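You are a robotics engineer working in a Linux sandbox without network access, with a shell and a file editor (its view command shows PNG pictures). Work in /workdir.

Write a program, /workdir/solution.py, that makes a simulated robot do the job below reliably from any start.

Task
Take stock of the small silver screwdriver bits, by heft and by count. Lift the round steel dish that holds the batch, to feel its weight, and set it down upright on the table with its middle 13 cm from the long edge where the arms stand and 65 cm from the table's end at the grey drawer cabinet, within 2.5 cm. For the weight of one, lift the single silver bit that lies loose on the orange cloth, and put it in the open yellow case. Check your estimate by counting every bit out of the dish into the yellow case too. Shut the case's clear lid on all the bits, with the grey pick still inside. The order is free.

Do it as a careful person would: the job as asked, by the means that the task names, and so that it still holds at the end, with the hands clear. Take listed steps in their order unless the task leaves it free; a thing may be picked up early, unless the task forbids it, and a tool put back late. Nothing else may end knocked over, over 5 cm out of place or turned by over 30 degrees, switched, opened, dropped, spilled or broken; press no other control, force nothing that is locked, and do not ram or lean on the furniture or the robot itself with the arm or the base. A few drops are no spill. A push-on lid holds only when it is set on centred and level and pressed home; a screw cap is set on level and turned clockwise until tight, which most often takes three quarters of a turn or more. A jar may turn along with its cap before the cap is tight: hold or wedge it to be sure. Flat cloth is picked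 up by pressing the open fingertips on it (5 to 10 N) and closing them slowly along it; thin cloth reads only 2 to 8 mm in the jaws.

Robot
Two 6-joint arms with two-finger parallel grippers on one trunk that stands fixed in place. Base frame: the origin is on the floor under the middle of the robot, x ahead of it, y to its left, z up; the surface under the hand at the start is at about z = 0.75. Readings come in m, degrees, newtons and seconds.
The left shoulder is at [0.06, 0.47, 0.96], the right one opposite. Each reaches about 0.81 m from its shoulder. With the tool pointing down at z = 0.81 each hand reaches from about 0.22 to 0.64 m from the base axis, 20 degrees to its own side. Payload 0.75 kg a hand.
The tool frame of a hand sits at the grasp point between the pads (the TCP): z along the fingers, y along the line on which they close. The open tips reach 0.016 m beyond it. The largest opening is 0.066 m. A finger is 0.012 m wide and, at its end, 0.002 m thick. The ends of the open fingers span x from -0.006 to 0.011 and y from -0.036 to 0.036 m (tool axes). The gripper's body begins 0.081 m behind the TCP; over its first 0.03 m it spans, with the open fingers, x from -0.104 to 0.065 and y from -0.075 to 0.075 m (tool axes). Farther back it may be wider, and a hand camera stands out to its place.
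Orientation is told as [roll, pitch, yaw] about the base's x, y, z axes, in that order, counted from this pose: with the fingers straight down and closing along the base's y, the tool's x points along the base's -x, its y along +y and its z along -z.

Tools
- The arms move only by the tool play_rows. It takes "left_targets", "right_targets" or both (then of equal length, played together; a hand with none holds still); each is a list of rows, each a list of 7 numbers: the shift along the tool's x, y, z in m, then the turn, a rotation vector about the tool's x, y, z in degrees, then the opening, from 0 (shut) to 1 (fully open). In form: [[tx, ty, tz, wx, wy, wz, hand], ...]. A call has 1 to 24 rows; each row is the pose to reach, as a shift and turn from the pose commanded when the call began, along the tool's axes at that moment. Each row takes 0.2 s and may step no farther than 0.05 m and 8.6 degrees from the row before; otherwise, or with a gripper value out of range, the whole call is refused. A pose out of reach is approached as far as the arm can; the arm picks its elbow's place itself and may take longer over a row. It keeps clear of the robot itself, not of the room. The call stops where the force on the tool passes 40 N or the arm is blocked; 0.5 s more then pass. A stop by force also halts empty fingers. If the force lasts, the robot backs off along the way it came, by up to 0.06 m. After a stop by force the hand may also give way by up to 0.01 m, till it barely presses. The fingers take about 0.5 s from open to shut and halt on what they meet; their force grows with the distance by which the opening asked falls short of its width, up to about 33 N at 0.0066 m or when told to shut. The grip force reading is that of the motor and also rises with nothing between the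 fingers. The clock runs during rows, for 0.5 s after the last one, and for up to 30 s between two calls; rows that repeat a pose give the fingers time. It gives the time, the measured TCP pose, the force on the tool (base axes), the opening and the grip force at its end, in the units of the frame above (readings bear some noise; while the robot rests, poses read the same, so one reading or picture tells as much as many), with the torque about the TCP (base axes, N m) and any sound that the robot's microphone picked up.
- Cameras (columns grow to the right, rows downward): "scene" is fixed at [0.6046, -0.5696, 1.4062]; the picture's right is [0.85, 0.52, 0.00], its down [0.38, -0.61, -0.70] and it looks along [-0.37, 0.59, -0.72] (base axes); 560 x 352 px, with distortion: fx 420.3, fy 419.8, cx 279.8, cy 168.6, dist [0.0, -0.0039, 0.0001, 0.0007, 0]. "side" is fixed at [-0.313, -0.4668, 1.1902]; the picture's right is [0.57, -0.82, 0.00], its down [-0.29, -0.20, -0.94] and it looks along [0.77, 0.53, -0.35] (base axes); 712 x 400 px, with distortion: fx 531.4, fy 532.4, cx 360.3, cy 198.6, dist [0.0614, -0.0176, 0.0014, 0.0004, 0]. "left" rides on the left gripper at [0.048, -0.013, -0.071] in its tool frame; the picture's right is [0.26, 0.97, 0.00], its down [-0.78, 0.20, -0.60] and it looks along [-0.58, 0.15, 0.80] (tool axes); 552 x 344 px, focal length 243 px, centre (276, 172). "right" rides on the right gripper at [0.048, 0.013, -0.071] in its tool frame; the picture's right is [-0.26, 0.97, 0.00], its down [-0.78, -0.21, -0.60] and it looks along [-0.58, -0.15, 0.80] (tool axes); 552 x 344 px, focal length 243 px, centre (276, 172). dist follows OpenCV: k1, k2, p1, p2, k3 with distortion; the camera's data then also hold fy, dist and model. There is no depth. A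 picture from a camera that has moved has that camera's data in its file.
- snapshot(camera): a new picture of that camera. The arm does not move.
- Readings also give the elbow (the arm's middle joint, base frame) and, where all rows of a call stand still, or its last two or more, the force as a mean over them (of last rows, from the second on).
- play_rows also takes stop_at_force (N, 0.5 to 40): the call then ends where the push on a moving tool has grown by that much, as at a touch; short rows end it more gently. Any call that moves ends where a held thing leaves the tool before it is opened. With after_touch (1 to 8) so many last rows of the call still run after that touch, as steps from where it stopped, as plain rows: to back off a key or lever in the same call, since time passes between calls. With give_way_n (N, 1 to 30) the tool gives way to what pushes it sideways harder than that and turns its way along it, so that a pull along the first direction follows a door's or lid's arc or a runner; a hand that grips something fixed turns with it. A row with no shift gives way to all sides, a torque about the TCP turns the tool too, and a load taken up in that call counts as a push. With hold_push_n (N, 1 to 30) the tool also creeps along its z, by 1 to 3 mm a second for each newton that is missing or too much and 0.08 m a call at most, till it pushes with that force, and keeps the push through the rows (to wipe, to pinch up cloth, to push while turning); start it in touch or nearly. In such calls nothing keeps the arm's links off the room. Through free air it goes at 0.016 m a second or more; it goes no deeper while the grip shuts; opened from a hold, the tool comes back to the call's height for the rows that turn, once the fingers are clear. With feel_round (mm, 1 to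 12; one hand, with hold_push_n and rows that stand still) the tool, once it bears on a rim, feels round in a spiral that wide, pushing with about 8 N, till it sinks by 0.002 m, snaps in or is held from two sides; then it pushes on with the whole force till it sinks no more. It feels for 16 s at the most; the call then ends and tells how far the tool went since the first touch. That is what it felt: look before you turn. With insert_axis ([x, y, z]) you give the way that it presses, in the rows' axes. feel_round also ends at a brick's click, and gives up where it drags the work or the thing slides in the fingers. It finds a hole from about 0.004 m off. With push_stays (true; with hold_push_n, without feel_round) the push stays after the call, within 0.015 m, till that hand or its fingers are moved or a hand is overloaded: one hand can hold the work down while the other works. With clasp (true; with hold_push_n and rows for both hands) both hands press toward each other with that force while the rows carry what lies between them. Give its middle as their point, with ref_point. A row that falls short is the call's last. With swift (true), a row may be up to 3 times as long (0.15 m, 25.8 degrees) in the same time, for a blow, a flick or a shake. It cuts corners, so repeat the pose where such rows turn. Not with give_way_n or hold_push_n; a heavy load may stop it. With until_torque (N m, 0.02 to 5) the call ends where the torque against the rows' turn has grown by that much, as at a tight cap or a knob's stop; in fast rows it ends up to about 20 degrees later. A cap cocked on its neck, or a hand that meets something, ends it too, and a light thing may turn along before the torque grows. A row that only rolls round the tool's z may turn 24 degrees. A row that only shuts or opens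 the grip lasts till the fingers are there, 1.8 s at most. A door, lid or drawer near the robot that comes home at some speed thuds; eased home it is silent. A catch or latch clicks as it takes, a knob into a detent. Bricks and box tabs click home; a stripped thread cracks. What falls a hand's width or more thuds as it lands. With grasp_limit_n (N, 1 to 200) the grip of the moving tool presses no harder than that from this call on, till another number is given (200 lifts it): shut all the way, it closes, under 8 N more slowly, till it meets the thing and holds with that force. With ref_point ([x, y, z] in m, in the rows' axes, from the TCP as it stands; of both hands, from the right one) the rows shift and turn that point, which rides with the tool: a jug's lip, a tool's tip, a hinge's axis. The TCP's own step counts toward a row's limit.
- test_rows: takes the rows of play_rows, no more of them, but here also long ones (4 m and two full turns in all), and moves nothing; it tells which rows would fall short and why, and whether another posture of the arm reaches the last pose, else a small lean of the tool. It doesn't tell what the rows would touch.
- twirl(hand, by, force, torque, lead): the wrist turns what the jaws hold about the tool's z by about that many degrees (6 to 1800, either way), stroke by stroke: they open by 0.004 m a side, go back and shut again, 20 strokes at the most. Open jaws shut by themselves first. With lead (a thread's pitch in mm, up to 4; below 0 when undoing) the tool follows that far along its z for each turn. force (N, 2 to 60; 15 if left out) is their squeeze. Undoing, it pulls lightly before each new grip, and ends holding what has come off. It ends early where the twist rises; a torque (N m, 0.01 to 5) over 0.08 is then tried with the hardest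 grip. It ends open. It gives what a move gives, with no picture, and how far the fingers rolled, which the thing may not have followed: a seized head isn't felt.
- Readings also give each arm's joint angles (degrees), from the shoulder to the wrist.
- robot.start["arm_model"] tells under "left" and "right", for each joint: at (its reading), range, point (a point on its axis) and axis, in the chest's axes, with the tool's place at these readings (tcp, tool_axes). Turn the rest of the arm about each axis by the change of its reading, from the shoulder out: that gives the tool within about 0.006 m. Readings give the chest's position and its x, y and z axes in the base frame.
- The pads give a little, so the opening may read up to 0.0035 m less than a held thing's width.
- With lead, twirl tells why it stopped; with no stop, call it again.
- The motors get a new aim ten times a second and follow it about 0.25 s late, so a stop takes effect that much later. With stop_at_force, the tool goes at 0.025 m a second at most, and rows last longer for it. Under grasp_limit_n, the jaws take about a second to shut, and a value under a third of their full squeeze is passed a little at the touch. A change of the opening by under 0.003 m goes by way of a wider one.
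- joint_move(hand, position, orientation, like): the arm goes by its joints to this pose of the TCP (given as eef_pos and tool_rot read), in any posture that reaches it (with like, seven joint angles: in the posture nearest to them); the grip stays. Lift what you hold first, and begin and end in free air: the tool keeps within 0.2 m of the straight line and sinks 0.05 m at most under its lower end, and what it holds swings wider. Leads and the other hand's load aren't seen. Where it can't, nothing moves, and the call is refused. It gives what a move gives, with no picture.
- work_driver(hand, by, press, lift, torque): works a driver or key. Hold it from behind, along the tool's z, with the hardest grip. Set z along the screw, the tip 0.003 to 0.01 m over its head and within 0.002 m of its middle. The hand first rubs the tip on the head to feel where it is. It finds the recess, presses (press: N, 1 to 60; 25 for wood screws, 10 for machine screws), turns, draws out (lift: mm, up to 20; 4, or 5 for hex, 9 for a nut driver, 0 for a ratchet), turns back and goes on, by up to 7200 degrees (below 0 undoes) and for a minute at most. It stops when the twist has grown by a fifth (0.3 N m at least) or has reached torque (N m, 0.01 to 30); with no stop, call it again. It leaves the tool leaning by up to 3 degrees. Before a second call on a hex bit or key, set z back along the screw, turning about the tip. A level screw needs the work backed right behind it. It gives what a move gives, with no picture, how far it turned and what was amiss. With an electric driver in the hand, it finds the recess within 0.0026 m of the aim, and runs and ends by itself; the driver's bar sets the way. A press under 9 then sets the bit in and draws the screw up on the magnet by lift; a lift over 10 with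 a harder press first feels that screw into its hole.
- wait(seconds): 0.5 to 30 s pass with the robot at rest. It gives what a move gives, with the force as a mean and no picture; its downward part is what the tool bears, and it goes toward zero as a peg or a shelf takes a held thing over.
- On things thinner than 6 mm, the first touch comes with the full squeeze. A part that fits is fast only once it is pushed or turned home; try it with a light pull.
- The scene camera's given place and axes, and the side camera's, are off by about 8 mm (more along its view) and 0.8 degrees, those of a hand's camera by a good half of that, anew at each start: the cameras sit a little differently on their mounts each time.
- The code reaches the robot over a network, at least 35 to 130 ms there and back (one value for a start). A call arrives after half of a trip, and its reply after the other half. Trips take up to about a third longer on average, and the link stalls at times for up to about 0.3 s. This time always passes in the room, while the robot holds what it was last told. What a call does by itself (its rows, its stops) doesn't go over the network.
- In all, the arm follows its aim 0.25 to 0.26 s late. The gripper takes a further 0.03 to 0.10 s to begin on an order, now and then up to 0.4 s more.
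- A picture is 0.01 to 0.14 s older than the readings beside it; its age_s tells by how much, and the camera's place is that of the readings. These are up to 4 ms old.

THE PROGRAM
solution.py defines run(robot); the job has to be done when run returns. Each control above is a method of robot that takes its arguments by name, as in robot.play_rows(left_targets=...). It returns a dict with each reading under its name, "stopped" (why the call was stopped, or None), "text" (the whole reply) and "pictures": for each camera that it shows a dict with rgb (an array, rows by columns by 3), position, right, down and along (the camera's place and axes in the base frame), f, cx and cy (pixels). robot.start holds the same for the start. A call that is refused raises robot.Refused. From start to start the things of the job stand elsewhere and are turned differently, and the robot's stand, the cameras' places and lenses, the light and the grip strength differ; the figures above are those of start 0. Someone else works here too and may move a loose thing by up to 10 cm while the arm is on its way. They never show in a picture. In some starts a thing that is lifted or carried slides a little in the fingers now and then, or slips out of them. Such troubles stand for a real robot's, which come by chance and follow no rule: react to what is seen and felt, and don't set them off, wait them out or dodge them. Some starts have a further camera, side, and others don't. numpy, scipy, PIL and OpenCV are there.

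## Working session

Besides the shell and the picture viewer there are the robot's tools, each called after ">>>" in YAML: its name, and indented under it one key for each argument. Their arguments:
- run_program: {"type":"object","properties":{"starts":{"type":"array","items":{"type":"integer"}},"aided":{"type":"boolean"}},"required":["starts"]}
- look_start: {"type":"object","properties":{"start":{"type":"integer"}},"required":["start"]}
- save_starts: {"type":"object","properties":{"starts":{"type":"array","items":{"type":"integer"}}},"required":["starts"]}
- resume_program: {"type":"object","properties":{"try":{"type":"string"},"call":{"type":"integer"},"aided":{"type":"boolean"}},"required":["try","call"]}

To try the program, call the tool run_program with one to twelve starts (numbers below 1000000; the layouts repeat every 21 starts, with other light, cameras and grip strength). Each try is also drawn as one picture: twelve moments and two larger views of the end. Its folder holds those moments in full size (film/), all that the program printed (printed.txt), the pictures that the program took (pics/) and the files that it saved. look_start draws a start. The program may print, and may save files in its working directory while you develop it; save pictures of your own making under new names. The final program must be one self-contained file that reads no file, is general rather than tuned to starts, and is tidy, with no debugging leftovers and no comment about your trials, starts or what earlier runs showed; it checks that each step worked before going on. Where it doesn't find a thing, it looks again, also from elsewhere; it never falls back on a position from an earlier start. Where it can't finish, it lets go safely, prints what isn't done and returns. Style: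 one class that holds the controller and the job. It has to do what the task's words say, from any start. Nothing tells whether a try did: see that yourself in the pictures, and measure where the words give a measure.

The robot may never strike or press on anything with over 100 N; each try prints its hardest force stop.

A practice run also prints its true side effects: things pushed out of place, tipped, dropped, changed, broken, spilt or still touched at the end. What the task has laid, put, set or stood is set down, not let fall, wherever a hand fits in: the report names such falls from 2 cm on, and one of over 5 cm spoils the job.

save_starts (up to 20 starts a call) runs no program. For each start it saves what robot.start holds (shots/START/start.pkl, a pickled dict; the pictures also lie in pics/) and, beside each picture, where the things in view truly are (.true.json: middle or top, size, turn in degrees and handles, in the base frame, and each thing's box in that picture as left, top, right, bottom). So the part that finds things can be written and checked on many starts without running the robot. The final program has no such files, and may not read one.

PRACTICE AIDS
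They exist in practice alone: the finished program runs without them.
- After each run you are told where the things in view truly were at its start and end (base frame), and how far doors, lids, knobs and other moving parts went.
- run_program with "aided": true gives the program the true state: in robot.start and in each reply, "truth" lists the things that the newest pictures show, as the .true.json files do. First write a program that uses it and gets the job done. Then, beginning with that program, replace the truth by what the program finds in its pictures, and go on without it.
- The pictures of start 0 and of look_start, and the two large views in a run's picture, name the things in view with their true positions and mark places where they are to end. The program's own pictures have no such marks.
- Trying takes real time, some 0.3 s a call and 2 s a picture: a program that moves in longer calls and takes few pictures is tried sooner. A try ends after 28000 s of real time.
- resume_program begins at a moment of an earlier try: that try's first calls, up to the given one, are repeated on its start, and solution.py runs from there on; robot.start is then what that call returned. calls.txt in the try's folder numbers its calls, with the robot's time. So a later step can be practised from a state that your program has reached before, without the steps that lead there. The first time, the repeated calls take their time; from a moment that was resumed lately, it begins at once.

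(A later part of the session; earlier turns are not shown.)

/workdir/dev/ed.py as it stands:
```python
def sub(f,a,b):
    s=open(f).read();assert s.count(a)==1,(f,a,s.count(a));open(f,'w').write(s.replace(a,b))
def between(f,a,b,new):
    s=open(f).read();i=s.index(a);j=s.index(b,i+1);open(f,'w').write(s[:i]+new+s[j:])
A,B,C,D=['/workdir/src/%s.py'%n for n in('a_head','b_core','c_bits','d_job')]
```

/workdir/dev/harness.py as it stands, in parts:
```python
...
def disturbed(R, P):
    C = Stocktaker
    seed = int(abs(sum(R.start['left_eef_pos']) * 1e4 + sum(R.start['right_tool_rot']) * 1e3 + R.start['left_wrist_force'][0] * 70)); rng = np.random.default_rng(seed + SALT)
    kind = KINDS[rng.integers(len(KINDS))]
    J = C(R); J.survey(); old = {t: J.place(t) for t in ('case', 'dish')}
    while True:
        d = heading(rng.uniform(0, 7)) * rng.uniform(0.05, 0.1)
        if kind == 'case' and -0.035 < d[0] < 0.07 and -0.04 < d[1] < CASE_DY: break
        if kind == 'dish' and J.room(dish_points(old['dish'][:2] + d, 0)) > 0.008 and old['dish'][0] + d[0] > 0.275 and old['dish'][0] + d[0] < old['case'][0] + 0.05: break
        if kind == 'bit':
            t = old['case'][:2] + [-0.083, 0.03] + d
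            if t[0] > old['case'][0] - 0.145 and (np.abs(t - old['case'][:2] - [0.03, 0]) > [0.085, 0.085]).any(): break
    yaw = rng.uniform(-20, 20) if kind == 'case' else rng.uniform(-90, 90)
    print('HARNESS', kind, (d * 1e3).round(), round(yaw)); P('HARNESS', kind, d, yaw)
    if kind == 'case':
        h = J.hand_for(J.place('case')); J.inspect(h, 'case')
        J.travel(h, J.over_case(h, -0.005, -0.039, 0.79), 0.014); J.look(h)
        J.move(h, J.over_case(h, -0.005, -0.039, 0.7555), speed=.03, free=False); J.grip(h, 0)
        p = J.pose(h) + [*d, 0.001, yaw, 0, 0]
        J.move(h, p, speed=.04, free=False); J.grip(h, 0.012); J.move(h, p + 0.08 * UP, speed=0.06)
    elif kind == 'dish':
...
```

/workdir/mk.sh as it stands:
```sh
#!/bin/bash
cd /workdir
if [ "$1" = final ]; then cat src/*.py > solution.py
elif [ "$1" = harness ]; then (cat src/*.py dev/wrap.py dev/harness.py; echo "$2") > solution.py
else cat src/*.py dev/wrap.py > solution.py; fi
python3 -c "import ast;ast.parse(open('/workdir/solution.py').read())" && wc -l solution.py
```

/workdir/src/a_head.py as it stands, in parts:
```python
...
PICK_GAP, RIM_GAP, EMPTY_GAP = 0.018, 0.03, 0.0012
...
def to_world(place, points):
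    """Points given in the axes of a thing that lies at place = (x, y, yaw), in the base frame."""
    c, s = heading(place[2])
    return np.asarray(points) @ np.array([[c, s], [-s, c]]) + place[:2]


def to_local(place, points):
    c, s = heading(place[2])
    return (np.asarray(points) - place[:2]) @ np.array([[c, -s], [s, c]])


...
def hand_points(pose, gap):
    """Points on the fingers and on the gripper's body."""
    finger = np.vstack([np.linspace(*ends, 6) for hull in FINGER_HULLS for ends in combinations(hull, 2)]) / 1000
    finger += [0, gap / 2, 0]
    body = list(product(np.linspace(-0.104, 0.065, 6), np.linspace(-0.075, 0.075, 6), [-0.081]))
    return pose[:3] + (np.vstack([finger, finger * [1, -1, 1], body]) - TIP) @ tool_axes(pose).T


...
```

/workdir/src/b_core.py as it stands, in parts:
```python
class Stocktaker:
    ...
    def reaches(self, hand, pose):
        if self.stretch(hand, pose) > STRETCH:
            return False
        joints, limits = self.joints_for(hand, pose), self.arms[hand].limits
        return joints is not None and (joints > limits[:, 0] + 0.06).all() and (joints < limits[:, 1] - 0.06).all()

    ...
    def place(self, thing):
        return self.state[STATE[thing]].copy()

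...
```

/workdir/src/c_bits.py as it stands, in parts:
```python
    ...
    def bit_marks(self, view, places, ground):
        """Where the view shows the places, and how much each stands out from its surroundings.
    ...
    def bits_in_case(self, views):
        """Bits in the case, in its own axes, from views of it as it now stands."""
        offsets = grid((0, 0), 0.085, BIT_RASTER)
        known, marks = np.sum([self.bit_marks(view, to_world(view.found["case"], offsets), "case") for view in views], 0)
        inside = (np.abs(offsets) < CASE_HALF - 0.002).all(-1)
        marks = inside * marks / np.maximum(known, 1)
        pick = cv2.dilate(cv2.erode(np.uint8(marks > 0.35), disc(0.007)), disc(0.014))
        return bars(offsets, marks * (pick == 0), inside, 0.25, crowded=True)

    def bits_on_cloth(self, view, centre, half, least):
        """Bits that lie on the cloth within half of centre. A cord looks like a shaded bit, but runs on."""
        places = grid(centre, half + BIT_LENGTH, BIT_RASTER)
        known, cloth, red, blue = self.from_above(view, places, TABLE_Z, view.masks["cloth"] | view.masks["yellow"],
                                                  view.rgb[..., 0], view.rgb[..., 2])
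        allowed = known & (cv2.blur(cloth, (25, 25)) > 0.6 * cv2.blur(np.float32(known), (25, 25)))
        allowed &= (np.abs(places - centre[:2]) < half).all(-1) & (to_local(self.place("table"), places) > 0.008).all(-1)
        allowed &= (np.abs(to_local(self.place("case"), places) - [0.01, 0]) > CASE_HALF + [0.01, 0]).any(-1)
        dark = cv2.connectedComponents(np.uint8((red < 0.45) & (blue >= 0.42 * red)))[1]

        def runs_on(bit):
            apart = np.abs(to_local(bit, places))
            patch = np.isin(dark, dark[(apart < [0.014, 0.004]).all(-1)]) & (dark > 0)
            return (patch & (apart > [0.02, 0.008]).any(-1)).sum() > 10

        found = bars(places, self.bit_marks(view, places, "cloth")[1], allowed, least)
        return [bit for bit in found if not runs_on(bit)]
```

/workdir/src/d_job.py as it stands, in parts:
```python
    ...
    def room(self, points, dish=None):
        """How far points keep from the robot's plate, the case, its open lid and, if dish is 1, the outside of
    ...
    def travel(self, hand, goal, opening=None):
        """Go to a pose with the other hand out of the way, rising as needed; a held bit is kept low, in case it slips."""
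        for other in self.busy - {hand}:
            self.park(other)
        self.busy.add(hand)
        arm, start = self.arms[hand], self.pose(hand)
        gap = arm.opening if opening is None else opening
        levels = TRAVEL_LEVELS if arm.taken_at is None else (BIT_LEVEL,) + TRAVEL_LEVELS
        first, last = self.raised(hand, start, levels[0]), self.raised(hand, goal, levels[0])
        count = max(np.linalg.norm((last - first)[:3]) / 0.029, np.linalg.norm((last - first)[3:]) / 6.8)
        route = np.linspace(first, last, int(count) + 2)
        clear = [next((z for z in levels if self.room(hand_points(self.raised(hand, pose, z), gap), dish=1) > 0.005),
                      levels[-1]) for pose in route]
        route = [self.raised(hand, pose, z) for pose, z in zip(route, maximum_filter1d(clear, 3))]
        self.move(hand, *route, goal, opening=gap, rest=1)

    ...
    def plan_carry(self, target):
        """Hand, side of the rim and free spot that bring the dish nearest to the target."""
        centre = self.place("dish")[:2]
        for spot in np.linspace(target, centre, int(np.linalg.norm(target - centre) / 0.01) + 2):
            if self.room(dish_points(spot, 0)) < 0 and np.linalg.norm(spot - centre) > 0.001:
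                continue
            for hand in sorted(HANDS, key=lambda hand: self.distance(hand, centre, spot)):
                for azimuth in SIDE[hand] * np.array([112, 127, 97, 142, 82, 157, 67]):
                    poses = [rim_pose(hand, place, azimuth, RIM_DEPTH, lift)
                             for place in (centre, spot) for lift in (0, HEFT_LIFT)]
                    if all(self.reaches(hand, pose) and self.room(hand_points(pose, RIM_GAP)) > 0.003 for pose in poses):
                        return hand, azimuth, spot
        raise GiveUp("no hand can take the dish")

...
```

```bash
cd /workdir; cat > /tmp/e.py <<'E'
exec(open('dev/ed.py').read())
sub(C,'''        known, marks = np.sum([self.bit_marks(view, to_world(view.found["case"], offsets), "case") for view in views], 0)
''','''        known, marks = np.sum([self.bit_marks(view, to_world(view.found["case"], offsets), "case")
                               for view in views], 0)
''')
sub(C,'''        allowed &= (np.abs(places - centre[:2]) < half).all(-1) & (to_local(self.place("table"), places) > 0.008).all(-1)
''','''        allowed &= (np.abs(places - centre[:2]) < half).all(-1)
        allowed &= (to_local(self.place("table"), places) > 0.008).all(-1)
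''')
sub(D,'"""Go to a pose with the other hand out of the way, rising as needed; a held bit is kept low, in case it slips."""','"""Go to a pose with the other hand out of the way, rising as needed; a held bit may slip and is kept low."""')
sub(D,'''                    if all(self.reaches(hand, pose) and self.room(hand_points(pose, RIM_GAP)) > 0.003 for pose in poses):
''','''                    if all(self.reaches(hand, pose) and self.room(hand_points(pose, RIM_GAP)) > 0.003
                           for pose in poses):
''')
sub('dev/harness.py',"yaw = rng.uniform(-20, 20) if","yaw = rng.uniform(-8, 8) if")
sub('dev/harness.py',"-0.035 < d[0] < 0.07 and -0.04 < d[1] < CASE_DY","-0.035 < d[0] < 0.05 and -0.045 < d[1] < CASE_DY")
E
python3 /tmp/e.py && ./mk.sh harness "KINDS, SALT, CASE_DY = ('dish',), 1, 0.03" && awk 'length>120{print FILENAME": "FNR": "length}' src/*.py
```

```text
1358 solution.py
```

>>> run_program:
  starts: [0,1,2,4,8,14,3,13]
  aided: true

```text
start 0: the program ran to its end; ended at 382 s after 226 calls; force stops 0; side effects: none; picture: runs/015_start0/film.png
truly, at the start (base frame, m): steel parts dish middle [0.38, -0.25, 0.771], turned -90.0 degrees; orange work table top [0.69, 0.372, 0.75], turned -90.0 degrees; driver bit middle [0.316, -0.03, 0.752], turned -90.0 degrees; yellow bit case middle [0.399, -0.06, 0.756], turned -90.0 degrees; driver bit middle [0.396, -0.235, 0.766], turned -90.0 degrees; driver bit middle [0.366, -0.265, 0.766], turned -90.0 degrees; bit case lid middle [0.465, -0.06, 0.786], turned to 125.3 degrees (shut 0.0, open 180.0); plastic opening pick middle [0.393, -0.019, 0.755], turned -90.0 degrees; blue parts tray middle [0.62, -0.27, 0.759], turned -87.0 degrees
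truly, at the end (base frame, m): steel parts dish middle [0.365, 0.108, 0.771], turned -84.0 degrees; orange work table top [0.69, 0.372, 0.75], turned -90.0 degrees; driver bit middle [0.382, -0.087, 0.756], turned 179.0 degrees; yellow bit case middle [0.394, -0.061, 0.756], turned -92.0 degrees; driver bit middle [0.378, -0.112, 0.756], turned -177.0 degrees; driver bit middle [0.408, -0.113, 0.756], turned 180.0 degrees; bit case lid middle [0.395, -0.061, 0.766], turned to 0.0 degrees (shut 0.0, open 180.0); dryer heat switch middle [0.599, 0.487, 0.798], slid to -0.0 (shut 0.0, open 0.009); blue parts tray middle [0.62, -0.27, 0.759], turned -87.0 degrees; dusting brush middle [0.644, -0.47, 0.754], turned -6.0 degrees; hair dryer middle [0.645, 0.531, 0.792], turned -99.0 degrees
truly, parts that move: bit case lid turns from 0 (shut) to 180 (open) degrees: 125.3 at the start, 0 to 125.6 on the way, 0 at the end; dryer heat switch slides from 0 (shut) to 9 (open) mm: -0 at the start, -0 to -0 on the way, -0 at the end; socket box switch turns from -12 (shut) to 12 (open) degrees: 12 at the start, 12 to 12 on the way, 12 at the end; dryer power switch slides from 0 (shut) to 9 (open) mm: -0 at the start, -0 to -0 on the way, -0 at the end
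HARNESS dish [-72.  54.] 27
One bit weighs 0.2 N; the joints tell no finer than about 1 N.
The dish with its batch weighs about 3.1 N.
By count the batch is 2 bits; with the loose one, 3 lie in the case.

start 1: the program ran to its end; ended at 381 s after 221 calls; force stops 1, the hardest at 40 N; side effects: none; picture: runs/015_start1/film.png
truly, at the start (base frame, m): steel parts dish middle [0.38, -0.15, 0.771], turned -90.0 degrees; driver bit middle [0.316, 0.07, 0.752], turned -90.0 degrees; yellow bit case middle [0.399, 0.04, 0.756], turned -90.0 degrees; driver bit middle [0.396, -0.135, 0.766], turned -90.0 degrees; driver bit middle [0.366, -0.165, 0.766], turned -90.0 degrees; bit case lid middle [0.465, 0.04, 0.786], turned to 125.3 degrees (shut 0.0, open 180.0); plastic opening pick middle [0.393, 0.081, 0.755], turned -90.0 degrees; blue parts tray middle [0.62, -0.17, 0.759], turned -87.0 degrees; hair dryer cord middle [0.626, 0.208, 0.756]
truly, at the end (base frame, m): steel parts dish middle [0.363, 0.194, 0.771], turned -106.0 degrees; driver bit middle [0.387, 0.012, 0.756], turned 6.0 degrees; yellow bit case middle [0.394, 0.04, 0.756], turned -88.0 degrees; driver bit middle [0.382, -0.01, 0.756], turned 1.0 degrees; driver bit middle [0.413, -0.012, 0.756], turned 1.0 degrees; bit case lid middle [0.395, 0.04, 0.766], turned to 0.0 degrees (shut 0.0, open 180.0); plastic opening pick middle [0.388, 0.081, 0.755], turned -89.0 degrees; dusting brush middle [0.644, -0.37, 0.754], turned -6.0 degrees
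truly, parts that move: bit case lid turns from 0 (shut) to 180 (open) degrees: 125.3 at the start, 0 to 125.7 on the way, 0 at the end
HARNESS dish [-52. -44.] -35
One bit weighs 0.0 N; the joints tell no finer than about 1 N.
The dish with its batch weighs about -1.4 N.
By count the batch is 2 bits; with the loose one, 3 lie in the case.

start 2: the program ran to its end; ended at 354 s after 220 calls; force stops 0; side effects: none; picture: runs/015_start2/film.png
truly, at the start (base frame, m): steel parts dish middle [0.33, -0.15, 0.771], turned -90.0 degrees; driver bit middle [0.266, 0.07, 0.752], turned -90.0 degrees; yellow bit case middle [0.349, 0.04, 0.756], turned -90.0 degrees; driver bit middle [0.346, -0.135, 0.766], turned -90.0 degrees; driver bit middle [0.316, -0.165, 0.766], turned -90.0 degrees; bit case lid middle [0.415, 0.04, 0.786], turned to 125.3 degrees (shut 0.0, open 180.0); plastic opening pick middle [0.343, 0.081, 0.755], turned -90.0 degrees; blue parts tray middle [0.57, -0.17, 0.759], turned -87.0 degrees; hair dryer cord middle [0.576, 0.208, 0.756]; dusting brush middle [0.594, -0.369, 0.754], turned -6.0 degrees
truly, at the end (base frame, m): steel parts dish middle [0.314, 0.206, 0.771], turned -93.0 degrees; driver bit middle [0.339, 0.01, 0.756], turned -9.0 degrees; yellow bit case middle [0.348, 0.036, 0.756], turned -90.0 degrees; driver bit middle [0.341, -0.009, 0.756], turned 1.0 degrees; driver bit middle [0.364, -0.012, 0.756], turned 0.0 degrees; bit case lid middle [0.349, 0.036, 0.766], turned to 0.0 degrees (shut 0.0, open 180.0); dusting brush middle [0.594, -0.369, 0.754], turned -6.0 degrees; plastic opening pick middle [0.343, 0.079, 0.755], turned -90.0 degrees; hair dryer cord middle [0.576, 0.208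, 0.756]; hair dryer middle [0.595, 0.631, 0.792], turned -99.0 degrees
truly, parts that move: bit case lid turns from 0 (shut) to 180 (open) degrees: 125.3 at the start, 0 to 125.5 on the way, 0 at the end; dryer heat switch slides from 0 (shut) to 9 (open) mm: -0 at the start, -0 to -0 on the way, -0 at the end; dryer power switch slides from 0 (shut) to 9 (open) mm: -0 at the start, -0 to -0 on the way, -0 at the end; socket box switch turns from -12 (shut) to 12 (open) degrees: 12 at the start, 12 to 12 on the way, 12 at the end
HARNESS dish [ 15. -58.] -85
One bit weighs 0.0 N; the joints tell no finer than about 1 N.
The dish with its batch weighs about 3.2 N.
By count the batch is 2 bits; with the loose one, 3 lie in the case.

start 4: the program ran to its end; ended at 371 s after 227 calls; force stops 0; side effects: none; picture: runs/015_start4/film.png
truly, at the start (base frame, m): steel parts dish middle [0.38, -0.1, 0.771], turned -90.0 degrees; driver bit middle [0.316, 0.12, 0.752], turned -90.0 degrees; yellow bit case middle [0.399, 0.09, 0.756], turned -90.0 degrees; driver bit middle [0.396, -0.085, 0.766], turned -90.0 degrees; driver bit middle [0.366, -0.115, 0.766], turned -90.0 degrees; bit case lid middle [0.465, 0.09, 0.786], turned to 125.3 degrees (shut 0.0, open 180.0); plastic opening pick middle [0.393, 0.131, 0.755], turned -90.0 degrees; hair dryer cord middle [0.626, 0.258, 0.756]
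truly, at the end (base frame, m): steel parts dish middle [0.362, 0.244, 0.771], turned -108.0 degrees; driver bit middle [0.386, 0.065, 0.756], turned 1.0 degrees; yellow bit case middle [0.396, 0.091, 0.756], turned -89.0 degrees; driver bit middle [0.387, 0.042, 0.756], turned 0.0 degrees; driver bit middle [0.415, 0.039, 0.756], turned -1.0 degrees; bit case lid middle [0.397, 0.091, 0.766], turned to 0.1 degrees (shut 0.0, open 180.0); plastic opening pick middle [0.389, 0.133, 0.755], turned -89.0 degrees; hair dryer cord middle [0.626, 0.258, 0.756]
truly, parts that move: bit case lid turns from 0 (shut) to 180 (open) degrees: 125.3 at the start, 0.1 to 125.6 on the way, 0.1 at the end; socket box switch turns from -12 (shut) to 12 (open) degrees: 12 at the start, 12 to 12 on the way, 12 at the end; silver laptop lid turns from 0 (shut) to 130 (open) degrees: -0 at the start, -0 to -0 on the way, -0 at the end
HARNESS dish [-59. -37.] 78
One bit weighs 0.3 N; the joints tell no finer than about 1 N.
The dish with its batch weighs about 3.2 N.
By count the batch is 2 bits; with the loose one, 3 lie in the case.

start 8: the program ran to its end; ended at 358 s after 223 calls; force stops 0; side effects: none; picture: runs/015_start8/film.png
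truly, at the start (base frame, m): steel parts dish middle [0.33, -0.1, 0.771], turned -90.0 degrees; driver bit middle [0.266, 0.12, 0.752], turned -90.0 degrees; yellow bit case middle [0.349, 0.09, 0.756], turned -90.0 degrees; driver bit middle [0.346, -0.085, 0.766], turned -90.0 degrees; driver bit middle [0.316, -0.115, 0.766], turned -90.0 degrees; bit case lid middle [0.415, 0.09, 0.786], turned to 125.3 degrees (shut 0.0, open 180.0); plastic opening pick middle [0.343, 0.131, 0.755], turned -90.0 degrees; hair dryer cord middle [0.576, 0.258, 0.756]; blue parts tray middle [0.57, -0.12, 0.759], turned -87.0 degrees
truly, at the end (base frame, m): steel parts dish middle [0.312, 0.252, 0.771], turned -89.0 degrees; driver bit middle [0.335, 0.062, 0.756], turned 1.0 degrees; yellow bit case middle [0.346, 0.091, 0.756], turned -90.0 degrees; driver bit middle [0.363, 0.038, 0.756], turned 1.0 degrees; driver bit middle [0.338, 0.043, 0.756], turned 1.0 degrees; bit case lid middle [0.347, 0.091, 0.766], turned to 0.1 degrees (shut 0.0, open 180.0); plastic opening pick middle [0.34, 0.132, 0.755], turned -90.0 degrees; hair dryer cord middle [0.576, 0.258, 0.756]; dusting brush middle [0.594, -0.319, 0.754], turned -6.0 degrees
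truly, parts that move: bit case lid turns from 0 (shut) to 180 (open) degrees: 125.3 at the start, 0.1 to 126.3 on the way, 0.1 at the end; dryer heat switch slides from 0 (shut) to 9 (open) mm: -0 at the start, -0 to -0 on the way, -0 at the end; socket box switch turns from -12 (shut) to 12 (open) degrees: 12 at the start, 12 to 12 on the way, 12 at the end
HARNESS dish [-51. -34.] 86
One bit weighs 0.0 N; the joints tell no finer than about 1 N.
The dish with its batch weighs about 3.3 N.
By count the batch is 2 bits; with the loose one, 3 lie in the case.

start 14: the program ran to its end; ended at 373 s after 245 calls; force stops 0; side effects: none; picture: runs/015_start14/film.png
truly, at the start (base frame, m): steel parts dish middle [0.33, -0.25, 0.771], turned -90.0 degrees; orange work table top [0.64, 0.373, 0.75], turned -90.0 degrees; driver bit middle [0.266, -0.03, 0.752], turned -90.0 degrees; yellow bit case middle [0.349, -0.06, 0.756], turned -90.0 degrees; driver bit middle [0.346, -0.235, 0.766], turned -90.0 degrees; driver bit middle [0.316, -0.265, 0.766], turned -90.0 degrees; bit case lid middle [0.415, -0.06, 0.786], turned to 125.3 degrees (shut 0.0, open 180.0); plastic opening pick middle [0.343, -0.019, 0.755], turned -90.0 degrees; hair dryer cord middle [0.576, 0.108, 0.756]; blue parts tray middle [0.57, -0.27, 0.759], turned -87.0 degrees; dusting brush middle [0.594, -0.469, 0.754], turned -6.0 degrees; spare memory module middle [0.73, -0.39, 0.752], turned -102.0 degrees
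truly, at the end (base frame, m): steel parts dish middle [0.319, 0.102, 0.771], turned -101.0 degrees; orange work table top [0.64, 0.373, 0.75], turned -90.0 degrees; driver bit middle [0.338, -0.09, 0.756], turned 179.0 degrees; yellow bit case middle [0.348, -0.064, 0.756], turned -90.0 degrees; driver bit middle [0.337, -0.115, 0.756], turned 180.0 degrees; driver bit middle [0.366, -0.117, 0.756], turned -180.0 degrees; bit case lid middle [0.349, -0.064, 0.766], turned to 0.1 degrees (shut 0.0, open 180.0); dryer heat switch middle [0.549, 0.487, 0.798], slid to -0.0 (shut 0.0, open 0.009); dryer power switch middle [0.576, 0.483, 0.808], slid to -0.0 (shut 0.0, open 0.009); dusting brush middle [0.594, -0.469, 0.754], turned -6.0 degrees; blue parts tray middle [0.57, -0.27, 0.759], turned -87.0 degrees; hair dryer middle [0.595, 0.531, 0.792], turned -99.0 degrees
truly, parts that move: bit case lid turns from 0 (shut) to 180 (open) degrees: 125.3 at the start, 0.1 to 125.5 on the way, 0.1 at the end; dryer heat switch slides from 0 (shut) to 9 (open) mm: -0 at the start, -0 to -0 on the way, -0 at the end; dryer power switch slides from 0 (shut) to 9 (open) mm: -0 at the start, -0 to -0 on the way, -0 at the end; socket box switch turns from -12 (shut) to 12 (open) degrees: 12 at the start, 12 to 12 on the way, 12 at the end
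HARNESS dish [50. 19.] -7
One bit weighs 0.0 N; the joints tell no finer than about 1 N.
The dish with its batch weighs about 2.6 N.
By count the batch is 2 bits; with the loose one, 3 lie in the case.

start 3: the program ran to its end; ended at 396 s after 246 calls; force stops 0; side effects: none; picture: runs/015_start3/film.png
truly, at the start (base frame, m): steel parts dish middle [0.38, -0.25, 0.771], turned -90.0 degrees; driver bit middle [0.316, -0.03, 0.752], turned -90.0 degrees; yellow bit case middle [0.399, -0.06, 0.756], turned -90.0 degrees; driver bit middle [0.396, -0.235, 0.766], turned -90.0 degrees; driver bit middle [0.366, -0.265, 0.766], turned -90.0 degrees; bit case lid middle [0.465, -0.06, 0.786], turned to 125.3 degrees (shut 0.0, open 180.0); plastic opening pick middle [0.393, -0.019, 0.755], turned -90.0 degrees; blue parts tray middle [0.62, -0.27, 0.759], turned -87.0 degrees; dusting brush middle [0.644, -0.469, 0.754], turned -6.0 degrees; hair dryer cord middle [0.626, 0.108, 0.756]
truly, at the end (base frame, m): steel parts dish middle [0.366, 0.106, 0.771], turned -101.0 degrees; driver bit middle [0.381, -0.085, 0.756], turned 176.0 degrees; yellow bit case middle [0.392, -0.056, 0.756], turned -92.0 degrees; driver bit middle [0.378, -0.108, 0.756], turned -177.0 degrees; driver bit middle [0.403, -0.111, 0.756], turned -174.0 degrees; bit case lid middle [0.393, -0.056, 0.766], turned to 0.1 degrees (shut 0.0, open 180.0); dryer heat switch middle [0.599, 0.487, 0.798], slid to -0.0 (shut 0.0, open 0.009); blue parts tray middle [0.62, -0.27, 0.759], turned -87.0 degrees; dusting brush middle [0.644, -0.469, 0.754], turned -6.0 degrees
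truly, parts that move: bit case lid turns from 0 (shut) to 180 (open) degrees: 125.3 at the start, 0.1 to 125.9 on the way, 0.1 at the end; dryer heat switch slides from 0 (shut) to 9 (open) mm: -0 at the start, -0 to -0 on the way, -0 at the end; socket box switch turns from -12 (shut) to 12 (open) degrees: 12 at the start, 12 to 12 on the way, 12 at the end; dryer power switch slides from 0 (shut) to 9 (open) mm: -0 at the start, -0 to -0 on the way, -0 at the end
HARNESS dish [-16. -53.] -74
One bit weighs 0.4 N; the joints tell no finer than about 1 N.
The dish with its batch weighs about 3.3 N.
By count the batch is 2 bits; with the loose one, 3 lie in the case.

start 13: the program ran to its end; ended at 325 s after 208 calls; force stops 0; side effects: none; picture: runs/015_start13/film.png
truly, at the start (base frame, m): steel parts dish middle [0.38, -0.15, 0.771], turned -90.0 degrees; orange work table top [0.69, 0.472, 0.75], turned -90.0 degrees; driver bit middle [0.316, 0.07, 0.752], turned -90.0 degrees; yellow bit case middle [0.399, 0.04, 0.756], turned -90.0 degrees; driver bit middle [0.396, -0.135, 0.766], turned -90.0 degrees; driver bit middle [0.366, -0.165, 0.766], turned -90.0 degrees; bit case lid middle [0.465, 0.04, 0.786], turned to 125.3 degrees (shut 0.0, open 180.0); plastic opening pick middle [0.393, 0.081, 0.755], turned -90.0 degrees; hair dryer cord middle [0.626, 0.208, 0.756]; blue parts tray middle [0.62, -0.17, 0.759], turned -87.0 degrees
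truly, at the end (base frame, m): steel parts dish middle [0.36, 0.197, 0.771], turned -106.0 degrees; orange work table top [0.69, 0.472, 0.75], turned -90.0 degrees; driver bit middle [0.384, 0.015, 0.756], turned 1.0 degrees; yellow bit case middle [0.395, 0.043, 0.756], turned -89.0 degrees; driver bit middle [0.387, -0.007, 0.756], turned 3.0 degrees; driver bit middle [0.413, -0.01, 0.756], turned 2.0 degrees; bit case lid middle [0.396, 0.043, 0.766], turned to 0.0 degrees (shut 0.0, open 180.0); dryer heat switch middle [0.599, 0.587, 0.798], slid to -0.0 (shut 0.0, open 0.009); dryer power switch middle [0.626, 0.583, 0.808], slid to -0.0 (shut 0.0, open 0.009); plastic opening pick middle [0.388, 0.083, 0.755], turned -89.0 degrees; dusting brush middle [0.644, -0.37, 0.754], turned -6.0 degrees
truly, parts that move: bit case lid turns from 0 (shut) to 180 (open) degrees: 125.3 at the start, 0 to 126 on the way, 0 at the end; dryer heat switch slides from 0 (shut) to 9 (open) mm: -0 at the start, -0 to -0 on the way, -0 at the end; dryer power switch slides from 0 (shut) to 9 (open) mm: -0 at the start, -0 to -0 on the way, -0 at the end; socket box switch turns from -12 (shut) to 12 (open) degrees: 12 at the start, 12 to 12 on the way, 12 at the end
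HARNESS dish [-48.  58.] 35
One bit weighs 0.0 N; the joints tell no finer than about 1 N.
The dish with its batch weighs about 3.2 N.
By count the batch is 2 bits; with the loose one, 3 lie in the case.
```

```bash
cd /workdir; n=$(grep -n "STOP" runs/015_start1/out.txt | head -1 | cut -d: -f1); sed -n "$((n-10)),$((n+14))p" runs/015_start1/out.txt | sed -E 's/\.0,/,/g' | cut -c1-190; grep -c MOVED runs/015_*/out.txt; grep "put_in_case . t" runs/015_*/out.txt | grep -E "757\.0\]" | sed -E 's/.*err//' | cut -c1-50 | head -24
```

```text
97 heft_dish/carry_dish l LOOK  case [390.6, 38.7] -0.1 T[399, 40.0] dish [320, -196.5] T[330, -198.0] 
98 heft_dish/carry_dish/weigh l t 164.8 to [286.3, -116.4, 832.1] [22, -25, 0.0] err [-3.1, 0.8, -9.1] gap 0.0659 Fz -9.1  
99 heft_dish/carry_dish/weigh l t 166.5 to [286.3, -116.4, 820.1] [22, -25, 0.0] err [2, -0.2, -0.2] gap 0.0659 Fz -4.0  
100 heft_dish/carry_dish l t 168.0 to [290.7, -124, 801.1] [22, -25, 0.0] err [3.7, -0.2, 5.7] gap 0.03 Fz 3.0  
101 heft_dish/carry_dish l t 169.6 to [295.5, -135.7, 773.9] [22, -25, 0.0] err [-0.3, -0.4, -0.7] gap 0.03 Fz 4.7  
   TAKE True 0.003
103 heft_dish/carry_dish l t 172.7 to [295.5, -135.7, 815.9] [22, -25, 0.0] err [-5, 4.9, -16.1] gap 0.0033 Fz -12.0 HOLD top 0.816 
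104 heft_dish/carry_dish l t 174.1 to [295.5, -135.7, 829.9] [22, -25, 0.0] err [1, -1, 1.5] gap 0.0033 Fz -11.8 HOLD top 0.830 
105 heft_dish/carry_dish/weigh l t 176.0 to [296.5, -136.8, 843.4] [22, -25, 0.0] err [0.2, 0.6, -0.5] gap 0.0033 Fz -13.2 HOLD top 0.843 
106 heft_dish/carry_dish/weigh l t 178.2 to [296.5, -136.8, 831.4] [22, -25, 0.0] err [0.6, -0, 4.2] gap 0.0033 Fz 3.3 HOLD top 0.831 
   STOP 107 stopped in row 6 (left hand): the force on the tool passed its limit at 40 N (the readings are from after the stop); the commanded pose is now the measured one 0]] stops so far: 
110 heft_dish/carry_dish l t 196.6 to [329.8, 260.9, 815.9] [22, -25, 0.0] err [3.1, -10.1, 10.7] gap 0.003 Fz -9.1 HOLD top 0.816 
111 heft_dish/carry_dish l t 198.3 to [329.8, 260.9, 791.9] [22, -25, 0.0] err [-1.2, -3.6, 0.4] gap 0.003 Fz 3.7 HOLD top 0.792 
112 heft_dish/carry_dish l t 199.9 to [329.8, 260.9, 771.9] [22, -25, 0.0] err [-1.8, -3.9, -1.5] gap 0.003 Fz 3.1 HOLD top 0.772 
114 heft_dish/carry_dish l t 202.6 to [318.9, 280.8, 824.8] [22, -26, 1.0] err [2.2, 1.4, 3.1] gap 0.0252 Fz -8.9  
115 count_out/inspect/look_at/travel l t 205.1 to [283, 194.1, 865.0] [2, 0, 0.0] err [6.1, 1.2, 1.7] gap 0.0659 Fz -2.3  
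116 count_out/inspect/look_at l LOOK  dish [348.6, 190.8] T[357, 190.0] 
117 count_out/inspect/look_at/travel l t 208.3 to [298.3, 239.5, 850.0] [-44, 0, 0.0] err [8.2, 3, 2.4] gap 0.0659 Fz -2.0  
118 count_out/inspect/look_at l LOOK  dish [349, 190.4] T[357, 190.0] 
119 count_out/inspect/look_at/travel l t 211.6 to [347.9, 260.4, 845.0] [-89, 0, 0.0] err [-6.1, -4.1, -3.0] gap 0.0659 Fz -0.4  
120 count_out/inspect/look_at l LOOK  dish [349.3, 189.8] T[357, 190.0] 
   BITS count_out [(368.3, 204.8, 82, 0.35), (329.3, 181.8, 75, 0.35), (352.3, 138.8, 0, 0.1)] T [[391, 13, 756.0], [377, 203, 766.0], [338, 179, 766.0]]
121 count_out/ferry/pick/line_up/hover/travel l t 214.3 to [368.3, 204.8, 804.5] [-98, 0, 0.0] err [-0.1, 0.3, 2.1] gap 0.0659 Fz 3.4  
122 count_out/ferry/pick/line_up/hover l LOOK  dish [349.1, 189.7] T[357, 190.0] 
   BITS count_out/ferry/pick/line_up [(330.1, 182.7, 68, 0.29), (368.1, 204.7, 82, 0.28)] T [[391, 13, 756.0], [377, 203, 766.0], [338, 179, 766.0]]
runs/015_start0/out.txt:3
runs/015_start1/out.txt:4
runs/015_start13/out.txt:3
runs/015_start14/out.txt:3
runs/015_start2/out.txt:2
runs/015_start3/out.txt:5
runs/015_start4/out.txt:4
runs/015_start8/out.txt:1
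 [0.6, 0.6, -0.1] gap 0.003 Fz 4.6 HOLD top 0.757 
 [-0.5, -0.3, 0.6] gap 0.003 Fz 5.7 HOLD top 0.757
 [-1.4, 0.4, -0.5] gap 0.0026 Fz 4.9 HOLD top 0.75
 [0.2, 0.7, -1.3] gap 0.0033 Fz 3.5 HOLD top 0.757
 [1.4, 0.7, -1.2] gap 0.0033 Fz 4.5 HOLD top 0.757
 [1.7, 0.5, 1.9] gap 0.0033 Fz 5.0 HOLD top 0.757 
 [-0.2, 1.8, -2.1] gap 0.0029 Fz 3.4 HOLD top 0.75
 [1.0, 0.1, 0.5] gap 0.0031 Fz 4.7 HOLD top 0.757 
 [0.4, 0.3, -0.8] gap 0.0029 Fz 5.0 HOLD top 0.757
 [-0.5, -0.8, -0.9] gap 0.0027 Fz 5.3 HOLD top 0.7
 [0.5, -0.6, 0.4] gap 0.0027 Fz 4.7 HOLD top 0.757
 [0.5, -0.9, -0.5] gap 0.003 Fz 5.6 HOLD top 0.757
 [-0.4, -0.0, 0.9] gap 0.0032 Fz 4.4 HOLD top 0.75
 [3.0, -0.4, 0.7] gap 0.0032 Fz 4.7 HOLD top 0.757
 [-0.9, -1.7, 0.9] gap 0.0032 Fz 4.0 HOLD top 0.75
 [1.0, 2.0, 0.0] gap 0.0028 Fz 3.1 HOLD top 0.757 
 [0.2, 0.1, 0.9] gap 0.0031 Fz 4.9 HOLD top 0.757 
 [-0.7, 0.5, 0.1] gap 0.0031 Fz 4.1 HOLD top 0.757
 [0.3, 1.1, -0.6] gap 0.0028 Fz 4.5 HOLD top 0.757
 [-0.5, -0.5, -0.7] gap 0.0031 Fz 4.6 HOLD top 0.7
 [-0.2, -0.2, -0.3] gap 0.0028 Fz 3.4 HOLD top 0.7
 [-1.1, -3.0, 1.7] gap 0.0032 Fz 5.6 HOLD top 0.75
 [-0.1, 2.1, -1.5] gap 0.0032 Fz 4.3 HOLD top 0.75
 [1.2, 0.6, 0.2] gap 0.0032 Fz 4.6 HOLD top 0.757 
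```

```bash
cd /workdir; grep -E "MOVED|fooled" runs/015_start{1,3,4}/out.txt | sed -E 's/\.0,/,/g; s/runs.015_//; s/out.txt//' | cut -c1-170; ./mk.sh harness "KINDS, SALT, CASE_DY = ('case',), 2, 0.02"
```

```text
start1/:5 survey r LOOK  case [392.7, 45.5] -3.0 MOVED T[399, 40.0] dish [362.1, -148.1] MOVED T[380, -150.0] 
start1/:41 survey r LOOK  dish [319.7, -196.4] MOVED T[330, -198.0] ('table', [220.8, -446.8], -0.9, ['dish', 'edge', 'end'])
start1/:43 survey r LOOK  case [386.1, 38.9] -0.2 MOVED T[399, 40.0] dish [315.4, -197.6] T[330, -198.0] ('table', [219.7, -448.9], -0.1, ['case', 'dish', 'edge', 'end'])
start1/:HARNESS fooled
start1/:87 heft_dish/inspect/look_at r LOOK  dish [319.6, -197.2] MOVED T[330, -198.0] 
start3/:6 survey l LOOK  case [378.6, -62.7] 1.1 MOVED T[399, -60.0] 
start3/:8 survey r LOOK  dish [377.4, -241.7] MOVED T[380, -250.0] ('table', [238.4, -544.9], 1, ['case', 'dish', 'edge', 'end'])
start3/:41 survey r LOOK  dish [364.2, -297.9] MOVED T[366, -303.0] ('table', [236.9, -548.0], 0.6, ['dish', 'edge', 'end'])
start3/:43 survey r LOOK  case [393.7, -47.8] 0.9 MOVED T[399, -60.0] dish [360.9, -293.5] T[366, -303.0] ('table', [234.3, -541.4], 1, ['case', 'dish', 'edge', 'end'])
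start3/:HARNESS fooled
start3/:88 heft_dish/carry_dish r LOOK  dish [363, -292.1] MOVED T[366, -303.0] 
start4/:5 survey r LOOK  case [390.8, 90.9] 0.4 MOVED T[399, 90.0] 
start4/:10 survey r LOOK  case [394.6, 88.2] -0.0 T[399, 90.0] dish [373.7, -100.4] MOVED T[380, -100.0] ('table', [228.1, -399.6], -0.1, ['case', 'dish', 'edge', 'end'])
start4/:43 survey r LOOK  case [394.7, 84.3] 0.4 MOVED T[399, 90.0] dish [319.5, -134.1] T[326, -131.0] ('table', [227.7, -402.8], -0.1, ['case', 'dish', 'edge', 'end'])
start4/:HARNESS fooled
start4/:119 heft_dish/inspect/look_at l LOOK  case [394.5, 88.4] -0.1 T[399, 91.0] dish [319.4, -132.6] MOVED T[326, -131.0] 
1358 solution.py
```

>>> run_program:
  starts: [0,1,2,4,8,14]
  aided: true

```text
start 0: the program ran to its end; ended at 368 s after 216 calls; force stops 0; side effects: bit case was pushed out of place; picture: runs/016_start0/film.png
truly, at the start (base frame, m): steel parts dish middle [0.38, -0.25, 0.771], turned -90.0 degrees; orange work table top [0.69, 0.372, 0.75], turned -90.0 degrees; driver bit middle [0.316, -0.03, 0.752], turned -90.0 degrees; yellow bit case middle [0.399, -0.06, 0.756], turned -90.0 degrees; driver bit middle [0.396, -0.235, 0.766], turned -90.0 degrees; driver bit middle [0.366, -0.265, 0.766], turned -90.0 degrees; bit case lid middle [0.465, -0.06, 0.786], turned to 125.3 degrees (shut 0.0, open 180.0); plastic opening pick middle [0.393, -0.019, 0.755], turned -90.0 degrees; blue parts tray middle [0.62, -0.27, 0.759], turned -87.0 degrees
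truly, at the end (base frame, m): steel parts dish middle [0.369, 0.1, 0.771], turned -99.0 degrees; orange work table top [0.69, 0.372, 0.75], turned -90.0 degrees; driver bit middle [0.424, -0.127, 0.756], turned -177.0 degrees; yellow bit case middle [0.435, -0.098, 0.756], turned -88.0 degrees; driver bit middle [0.456, -0.151, 0.756], turned -176.0 degrees; driver bit middle [0.426, -0.149, 0.756], turned -172.0 degrees; bit case lid middle [0.436, -0.098, 0.766], turned to 0.0 degrees (shut 0.0, open 180.0); dryer heat switch middle [0.599, 0.487, 0.798], slid to -0.0 (shut 0.0, open 0.009); dryer power switch middle [0.626, 0.483, 0.808], slid to -0.0 (shut 0.0, open 0.009); blue parts tray middle [0.62, -0.27, 0.759], turned -87.0 degrees; dusting brush middle [0.644, -0.47, 0.754], turned -6.0 degrees; hair dryer middle [0.645, 0.531, 0.792], turned -99.0 degrees
truly, parts that move: bit case lid turns from 0 (shut) to 180 (open) degrees: 125.3 at the start, 0 to 126 on the way, 0 at the end; dryer heat switch slides from 0 (shut) to 9 (open) mm: -0 at the start, -0 to -0 on the way, -0 at the end; socket box switch turns from -12 (shut) to 12 (open) degrees: 12 at the start, 12 to 12 on the way, 12 at the end; dryer power switch slides from 0 (shut) to 9 (open) mm: -0 at the start, -0 to -0 on the way, -0 at the end
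HARNESS case [ 45. -37.] 4
One bit weighs 0.2 N; the joints tell no finer than about 1 N.
The dish with its batch weighs about 2.6 N.
By count the batch is 2 bits; with the loose one, 3 lie in the case.

start 1: the program ran to its end; ended at 40 s after 22 calls; force stops 0; side effects: bit case is still touched; picture: runs/016_start1/film.png
truly, at the start (base frame, m): steel parts dish middle [0.38, -0.15, 0.771], turned -90.0 degrees; driver bit middle [0.316, 0.07, 0.752], turned -90.0 degrees; yellow bit case middle [0.399, 0.04, 0.756], turned -90.0 degrees; driver bit middle [0.396, -0.135, 0.766], turned -90.0 degrees; driver bit middle [0.366, -0.165, 0.766], turned -90.0 degrees; bit case lid middle [0.465, 0.04, 0.786], turned to 125.3 degrees (shut 0.0, open 180.0); plastic opening pick middle [0.393, 0.081, 0.755], turned -90.0 degrees; blue parts tray middle [0.62, -0.17, 0.759], turned -87.0 degrees; hair dryer cord middle [0.626, 0.208, 0.756]
truly, at the end (base frame, m): steel parts dish middle [0.38, -0.15, 0.771], turned -90.0 degrees; driver bit middle [0.316, 0.07, 0.752], turned -90.0 degrees; yellow bit case middle [0.399, 0.041, 0.757], turned -90.0 degrees; driver bit middle [0.396, -0.135, 0.766], turned -90.0 degrees; driver bit middle [0.366, -0.165, 0.766], turned -90.0 degrees; bit case lid middle [0.465, 0.041, 0.786], turned to 125.3 degrees (shut 0.0, open 180.0); plastic opening pick middle [0.393, 0.082, 0.755], turned -90.0 degrees; blue parts tray middle [0.62, -0.17, 0.759], turned -87.0 degrees; hair dryer cord middle [0.626, 0.208, 0.756]; dusting brush middle [0.644, -0.37, 0.754], turned -6.0 degrees
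truly, parts that move: bit case lid turns from 0 (shut) to 180 (open) degrees: 125.3 at the start, 125.3 to 125.3 on the way, 125.3 at the end
HARNESS case [ 43. -36.] -8
Traceback (most recent call last):
  File "solution.py", line 1308, in run
    (disturbed(R, P) if "disturbed" in globals() else C(R)).work()
     ~~~~~~~~~^^^^^^
  File "solution.py", line 1334, in disturbed
    J.move(h, p, speed=.04, free=False); J.grip(h, 0.012); J.move(h, p + 0.08 * UP, speed=0.06)
    ~~~~~~^^^^^^^^^^^^^^^^^^^^^^^^^^^^^
  File "solution.py", line 1276, in w
    r = orig(self, *a, **k); after(self, r, a, k); return r
  File "solution.py", line 408, in move
    if self.follow(hand, track[1:], self.arms[hand].opening if opening is None else opening, rest, free):
       ~~~~~~~~~~~^^^^^^^^^^^^^^^^^^^^^^^^^^^^^^^^^^^^^^^^^^^^^^^^^^^^^^^^^^^^^^^^^^^^^^^^^^^^^^^^^^^^^^
  File "solution.py", line 421, in follow
    raise GiveUp("a pose is out of the arm's reach")
<run_path>.GiveUp: a pose is out of the arm's reach

start 2: the program ran to its end; ended at 44 s after 25 calls; force stops 3, the hardest at 40 N; side effects: bit case was pushed out of place; picture: runs/016_start2/film.png
truly, at the start (base frame, m): steel parts dish middle [0.33, -0.15, 0.771], turned -90.0 degrees; driver bit middle [0.266, 0.07, 0.752], turned -90.0 degrees; yellow bit case middle [0.349, 0.04, 0.756], turned -90.0 degrees; driver bit middle [0.346, -0.135, 0.766], turned -90.0 degrees; driver bit middle [0.316, -0.165, 0.766], turned -90.0 degrees; bit case lid middle [0.415, 0.04, 0.786], turned to 125.3 degrees (shut 0.0, open 180.0); plastic opening pick middle [0.343, 0.081, 0.755], turned -90.0 degrees; blue parts tray middle [0.57, -0.17, 0.759], turned -87.0 degrees; hair dryer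 cord middle [0.576, 0.208, 0.756]; dusting brush middle [0.594, -0.369, 0.754], turned -6.0 degrees
truly, at the end (base frame, m): steel parts dish middle [0.33, -0.15, 0.771], turned -90.0 degrees; driver bit middle [0.266, 0.07, 0.752], turned -90.0 degrees; yellow bit case middle [0.384, -0.009, 0.756], turned -83.0 degrees; driver bit middle [0.346, -0.135, 0.766], turned -90.0 degrees; driver bit middle [0.316, -0.165, 0.766], turned -90.0 degrees; bit case lid middle [0.45, 0.0, 0.785], turned to 127.1 degrees (shut 0.0, open 180.0); plastic opening pick middle [0.373, 0.032, 0.755], turned -82.0 degrees; blue parts tray middle [0.57, -0.17, 0.759], turned -87.0 degrees; hair dryer cord middle [0.576, 0.208, 0.756]; spare hard drive middle [0.73, -0.17, 0.753], turned -82.0 degrees; dusting brush middle [0.594, -0.369, 0.754], turned -6.0 degrees; socket box switch middle [0.826, -0.045, 0.795], turned to 12.0 degrees (shut -12.0, open 12.0)
truly, parts that move: bit case lid turns from 0 (shut) to 180 (open) degrees: 125.3 at the start, 125.3 to 127.1 on the way, 127.1 at the end; dryer heat switch slides from 0 (shut) to 9 (open) mm: -0 at the start, -0 to -0 on the way, -0 at the end; dryer power switch slides from 0 (shut) to 9 (open) mm: -0 at the start, -0 to -0 on the way, -0 at the end; socket box switch turns from -12 (shut) to 12 (open) degrees: 12 at the start, 12 to 12 on the way, 12 at the end
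HARNESS case [ 40. -44.] 7
Traceback (most recent call last):
  File "solution.py", line 1308, in run
    (disturbed(R, P) if "disturbed" in globals() else C(R)).work()
     ~~~~~~~~~^^^^^^
  File "solution.py", line 1334, in disturbed
    J.move(h, p, speed=.04, free=False); J.grip(h, 0.012); J.move(h, p + 0.08 * UP, speed=0.06)
    ~~~~~~^^^^^^^^^^^^^^^^^^^^^^^^^^^^^
  File "solution.py", line 1276, in w
    r = orig(self, *a, **k); after(self, r, a, k); return r
  File "solution.py", line 412, in move
    raise GiveUp(f"the {hand} arm is blocked")
<run_path>.GiveUp: the left arm is blocked

start 4: the program ran to its end; ended at 342 s after 209 calls; force stops 0; side effects: none; picture: runs/016_start4/film.png
truly, at the start (base frame, m): steel parts dish middle [0.38, -0.1, 0.771], turned -90.0 degrees; driver bit middle [0.316, 0.12, 0.752], turned -90.0 degrees; yellow bit case middle [0.399, 0.09, 0.756], turned -90.0 degrees; driver bit middle [0.396, -0.085, 0.766], turned -90.0 degrees; driver bit middle [0.366, -0.115, 0.766], turned -90.0 degrees; bit case lid middle [0.465, 0.09, 0.786], turned to 125.3 degrees (shut 0.0, open 180.0); plastic opening pick middle [0.393, 0.131, 0.755], turned -90.0 degrees; hair dryer cord middle [0.626, 0.258, 0.756]
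truly, at the end (base frame, m): steel parts dish middle [0.371, 0.25, 0.771], turned -82.0 degrees; driver bit middle [0.416, 0.018, 0.756], turned 22.0 degrees; yellow bit case middle [0.42, 0.046, 0.756], turned -81.0 degrees; driver bit middle [0.416, -0.005, 0.756], turned 7.0 degrees; driver bit middle [0.447, -0.004, 0.756], turned 9.0 degrees; bit case lid middle [0.421, 0.046, 0.766], turned to 0.1 degrees (shut 0.0, open 180.0); plastic opening pick middle [0.41, 0.085, 0.755], turned -81.0 degrees; hair dryer cord middle [0.626, 0.258, 0.756]
truly, parts that move: bit case lid turns from 0 (shut) to 180 (open) degrees: 125.3 at the start, 0.1 to 125.8 on the way, 0.1 at the end; socket box switch turns from -12 (shut) to 12 (open) degrees: 12 at the start, 12 to 12 on the way, 12 at the end
HARNESS case [ 34. -45.] 5
One bit weighs 0.1 N; the joints tell no finer than about 1 N.
slipped at 69 stow_loose_bit/fetch_from_cloth/ferry/put_in_case/travel
One bit weighs 0.4 N; the joints tell no finer than about 1 N.
The dish with its batch weighs about 3.3 N.
By count the batch is 2 bits; with the loose one, 3 lie in the case.

start 8: the program ran to its end; ended at 370 s after 222 calls; force stops 0; side effects: none; picture: runs/016_start8/film.png
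truly, at the start (base frame, m): steel parts dish middle [0.33, -0.1, 0.771], turned -90.0 degrees; driver bit middle [0.266, 0.12, 0.752], turned -90.0 degrees; yellow bit case middle [0.349, 0.09, 0.756], turned -90.0 degrees; driver bit middle [0.346, -0.085, 0.766], turned -90.0 degrees; driver bit middle [0.316, -0.115, 0.766], turned -90.0 degrees; bit case lid middle [0.415, 0.09, 0.786], turned to 125.3 degrees (shut 0.0, open 180.0); plastic opening pick middle [0.343, 0.131, 0.755], turned -90.0 degrees; hair dryer cord middle [0.576, 0.258, 0.756]; blue parts tray middle [0.57, -0.12, 0.759], turned -87.0 degrees
truly, at the end (base frame, m): steel parts dish middle [0.322, 0.252, 0.771], turned -85.0 degrees; driver bit middle [0.368, 0.022, 0.756], turned 5.0 degrees; yellow bit case middle [0.376, 0.05, 0.756], turned -89.0 degrees; driver bit middle [0.395, -0.003, 0.756], turned 1.0 degrees; driver bit middle [0.366, -0.001, 0.756], turned 0.0 degrees; bit case lid middle [0.377, 0.05, 0.766], turned to 0.0 degrees (shut 0.0, open 180.0); hair dryer cord middle [0.576, 0.258, 0.756]; dusting brush middle [0.594, -0.319, 0.754], turned -6.0 degrees; plastic opening pick middle [0.37, 0.09, 0.755], turned -89.0 degrees
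truly, parts that move: bit case lid turns from 0 (shut) to 180 (open) degrees: 125.3 at the start, 0 to 125.5 on the way, 0 at the end; dryer heat switch slides from 0 (shut) to 9 (open) mm: -0 at the start, -0 to -0 on the way, -0 at the end; socket box switch turns from -12 (shut) to 12 (open) degrees: 12 at the start, 12 to 12 on the way, 12 at the end; dryer power switch slides from 0 (shut) to 9 (open) mm: -0 at the start, -0 to -0 on the way, -0 at the end
HARNESS case [ 31. -44.] 0
One bit weighs 0.4 N; the joints tell no finer than about 1 N.
The dish with its batch weighs about 3.0 N.
By count the batch is 2 bits; with the loose one, 3 lie in the case.

start 14: the program ran to its end; ended at 340 s after 218 calls; force stops 0; side effects: bit case was pushed out of place; picture: runs/016_start14/film.png
truly, at the start (base frame, m): steel parts dish middle [0.33, -0.25, 0.771], turned -90.0 degrees; orange work table top [0.64, 0.373, 0.75], turned -90.0 degrees; driver bit middle [0.266, -0.03, 0.752], turned -90.0 degrees; yellow bit case middle [0.349, -0.06, 0.756], turned -90.0 degrees; driver bit middle [0.346, -0.235, 0.766], turned -90.0 degrees; driver bit middle [0.316, -0.265, 0.766], turned -90.0 degrees; bit case lid middle [0.415, -0.06, 0.786], turned to 125.3 degrees (shut 0.0, open 180.0); plastic opening pick middle [0.343, -0.019, 0.755], turned -90.0 degrees; hair dryer cord middle [0.576, 0.108, 0.756]; blue parts tray middle [0.57, -0.27, 0.759], turned -87.0 degrees; dusting brush middle [0.594, -0.469, 0.754], turned -6.0 degrees; spare memory module middle [0.73, -0.39, 0.752], turned -102.0 degrees
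truly, at the end (base frame, m): steel parts dish middle [0.319, 0.098, 0.771], turned -99.0 degrees; orange work table top [0.64, 0.373, 0.75], turned -90.0 degrees; driver bit middle [0.381, -0.123, 0.756], turned -170.0 degrees; yellow bit case middle [0.389, -0.094, 0.756], turned -83.0 degrees; driver bit middle [0.385, -0.145, 0.756], turned -171.0 degrees; driver bit middle [0.409, -0.145, 0.756], turned -172.0 degrees; bit case lid middle [0.39, -0.094, 0.766], turned to 0.1 degrees (shut 0.0, open 180.0); dryer heat switch middle [0.549, 0.487, 0.798], slid to -0.0 (shut 0.0, open 0.009); dryer power switch middle [0.576, 0.483, 0.808], slid to -0.0 (shut 0.0, open 0.009); blue parts tray middle [0.57, -0.27, 0.759], turned -87.0 degrees; dusting brush middle [0.594, -0.469, 0.754], turned -6.0 degrees; hair dryer middle [0.595, 0.531, 0.792], turned -99.0 degrees
truly, parts that move: bit case lid turns from 0 (shut) to 180 (open) degrees: 125.3 at the start, 0.1 to 126.3 on the way, 0.1 at the end; dryer heat switch slides from 0 (shut) to 9 (open) mm: -0 at the start, -0 to -0 on the way, -0 at the end; dryer power switch slides from 0 (shut) to 9 (open) mm: -0 at the start, -0 to -0 on the way, -0 at the end; socket box switch turns from -12 (shut) to 12 (open) degrees: 12 at the start, 12 to 12 on the way, 12 at the end
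HARNESS case [ 46. -32.] 7
One bit weighs 0.0 N; the joints tell no finer than about 1 N.
The dish with its batch weighs about 2.8 N.
By count the batch is 2 bits; with the loose one, 3 lie in the case.
```

```bash
cd /workdir; ./mk.sh; du -sh runs; df -h /workdir | tail -1
```

```text
1312 solution.py
3.0G	runs
/dev/vda        252G  4.8G   77G   6% /
```

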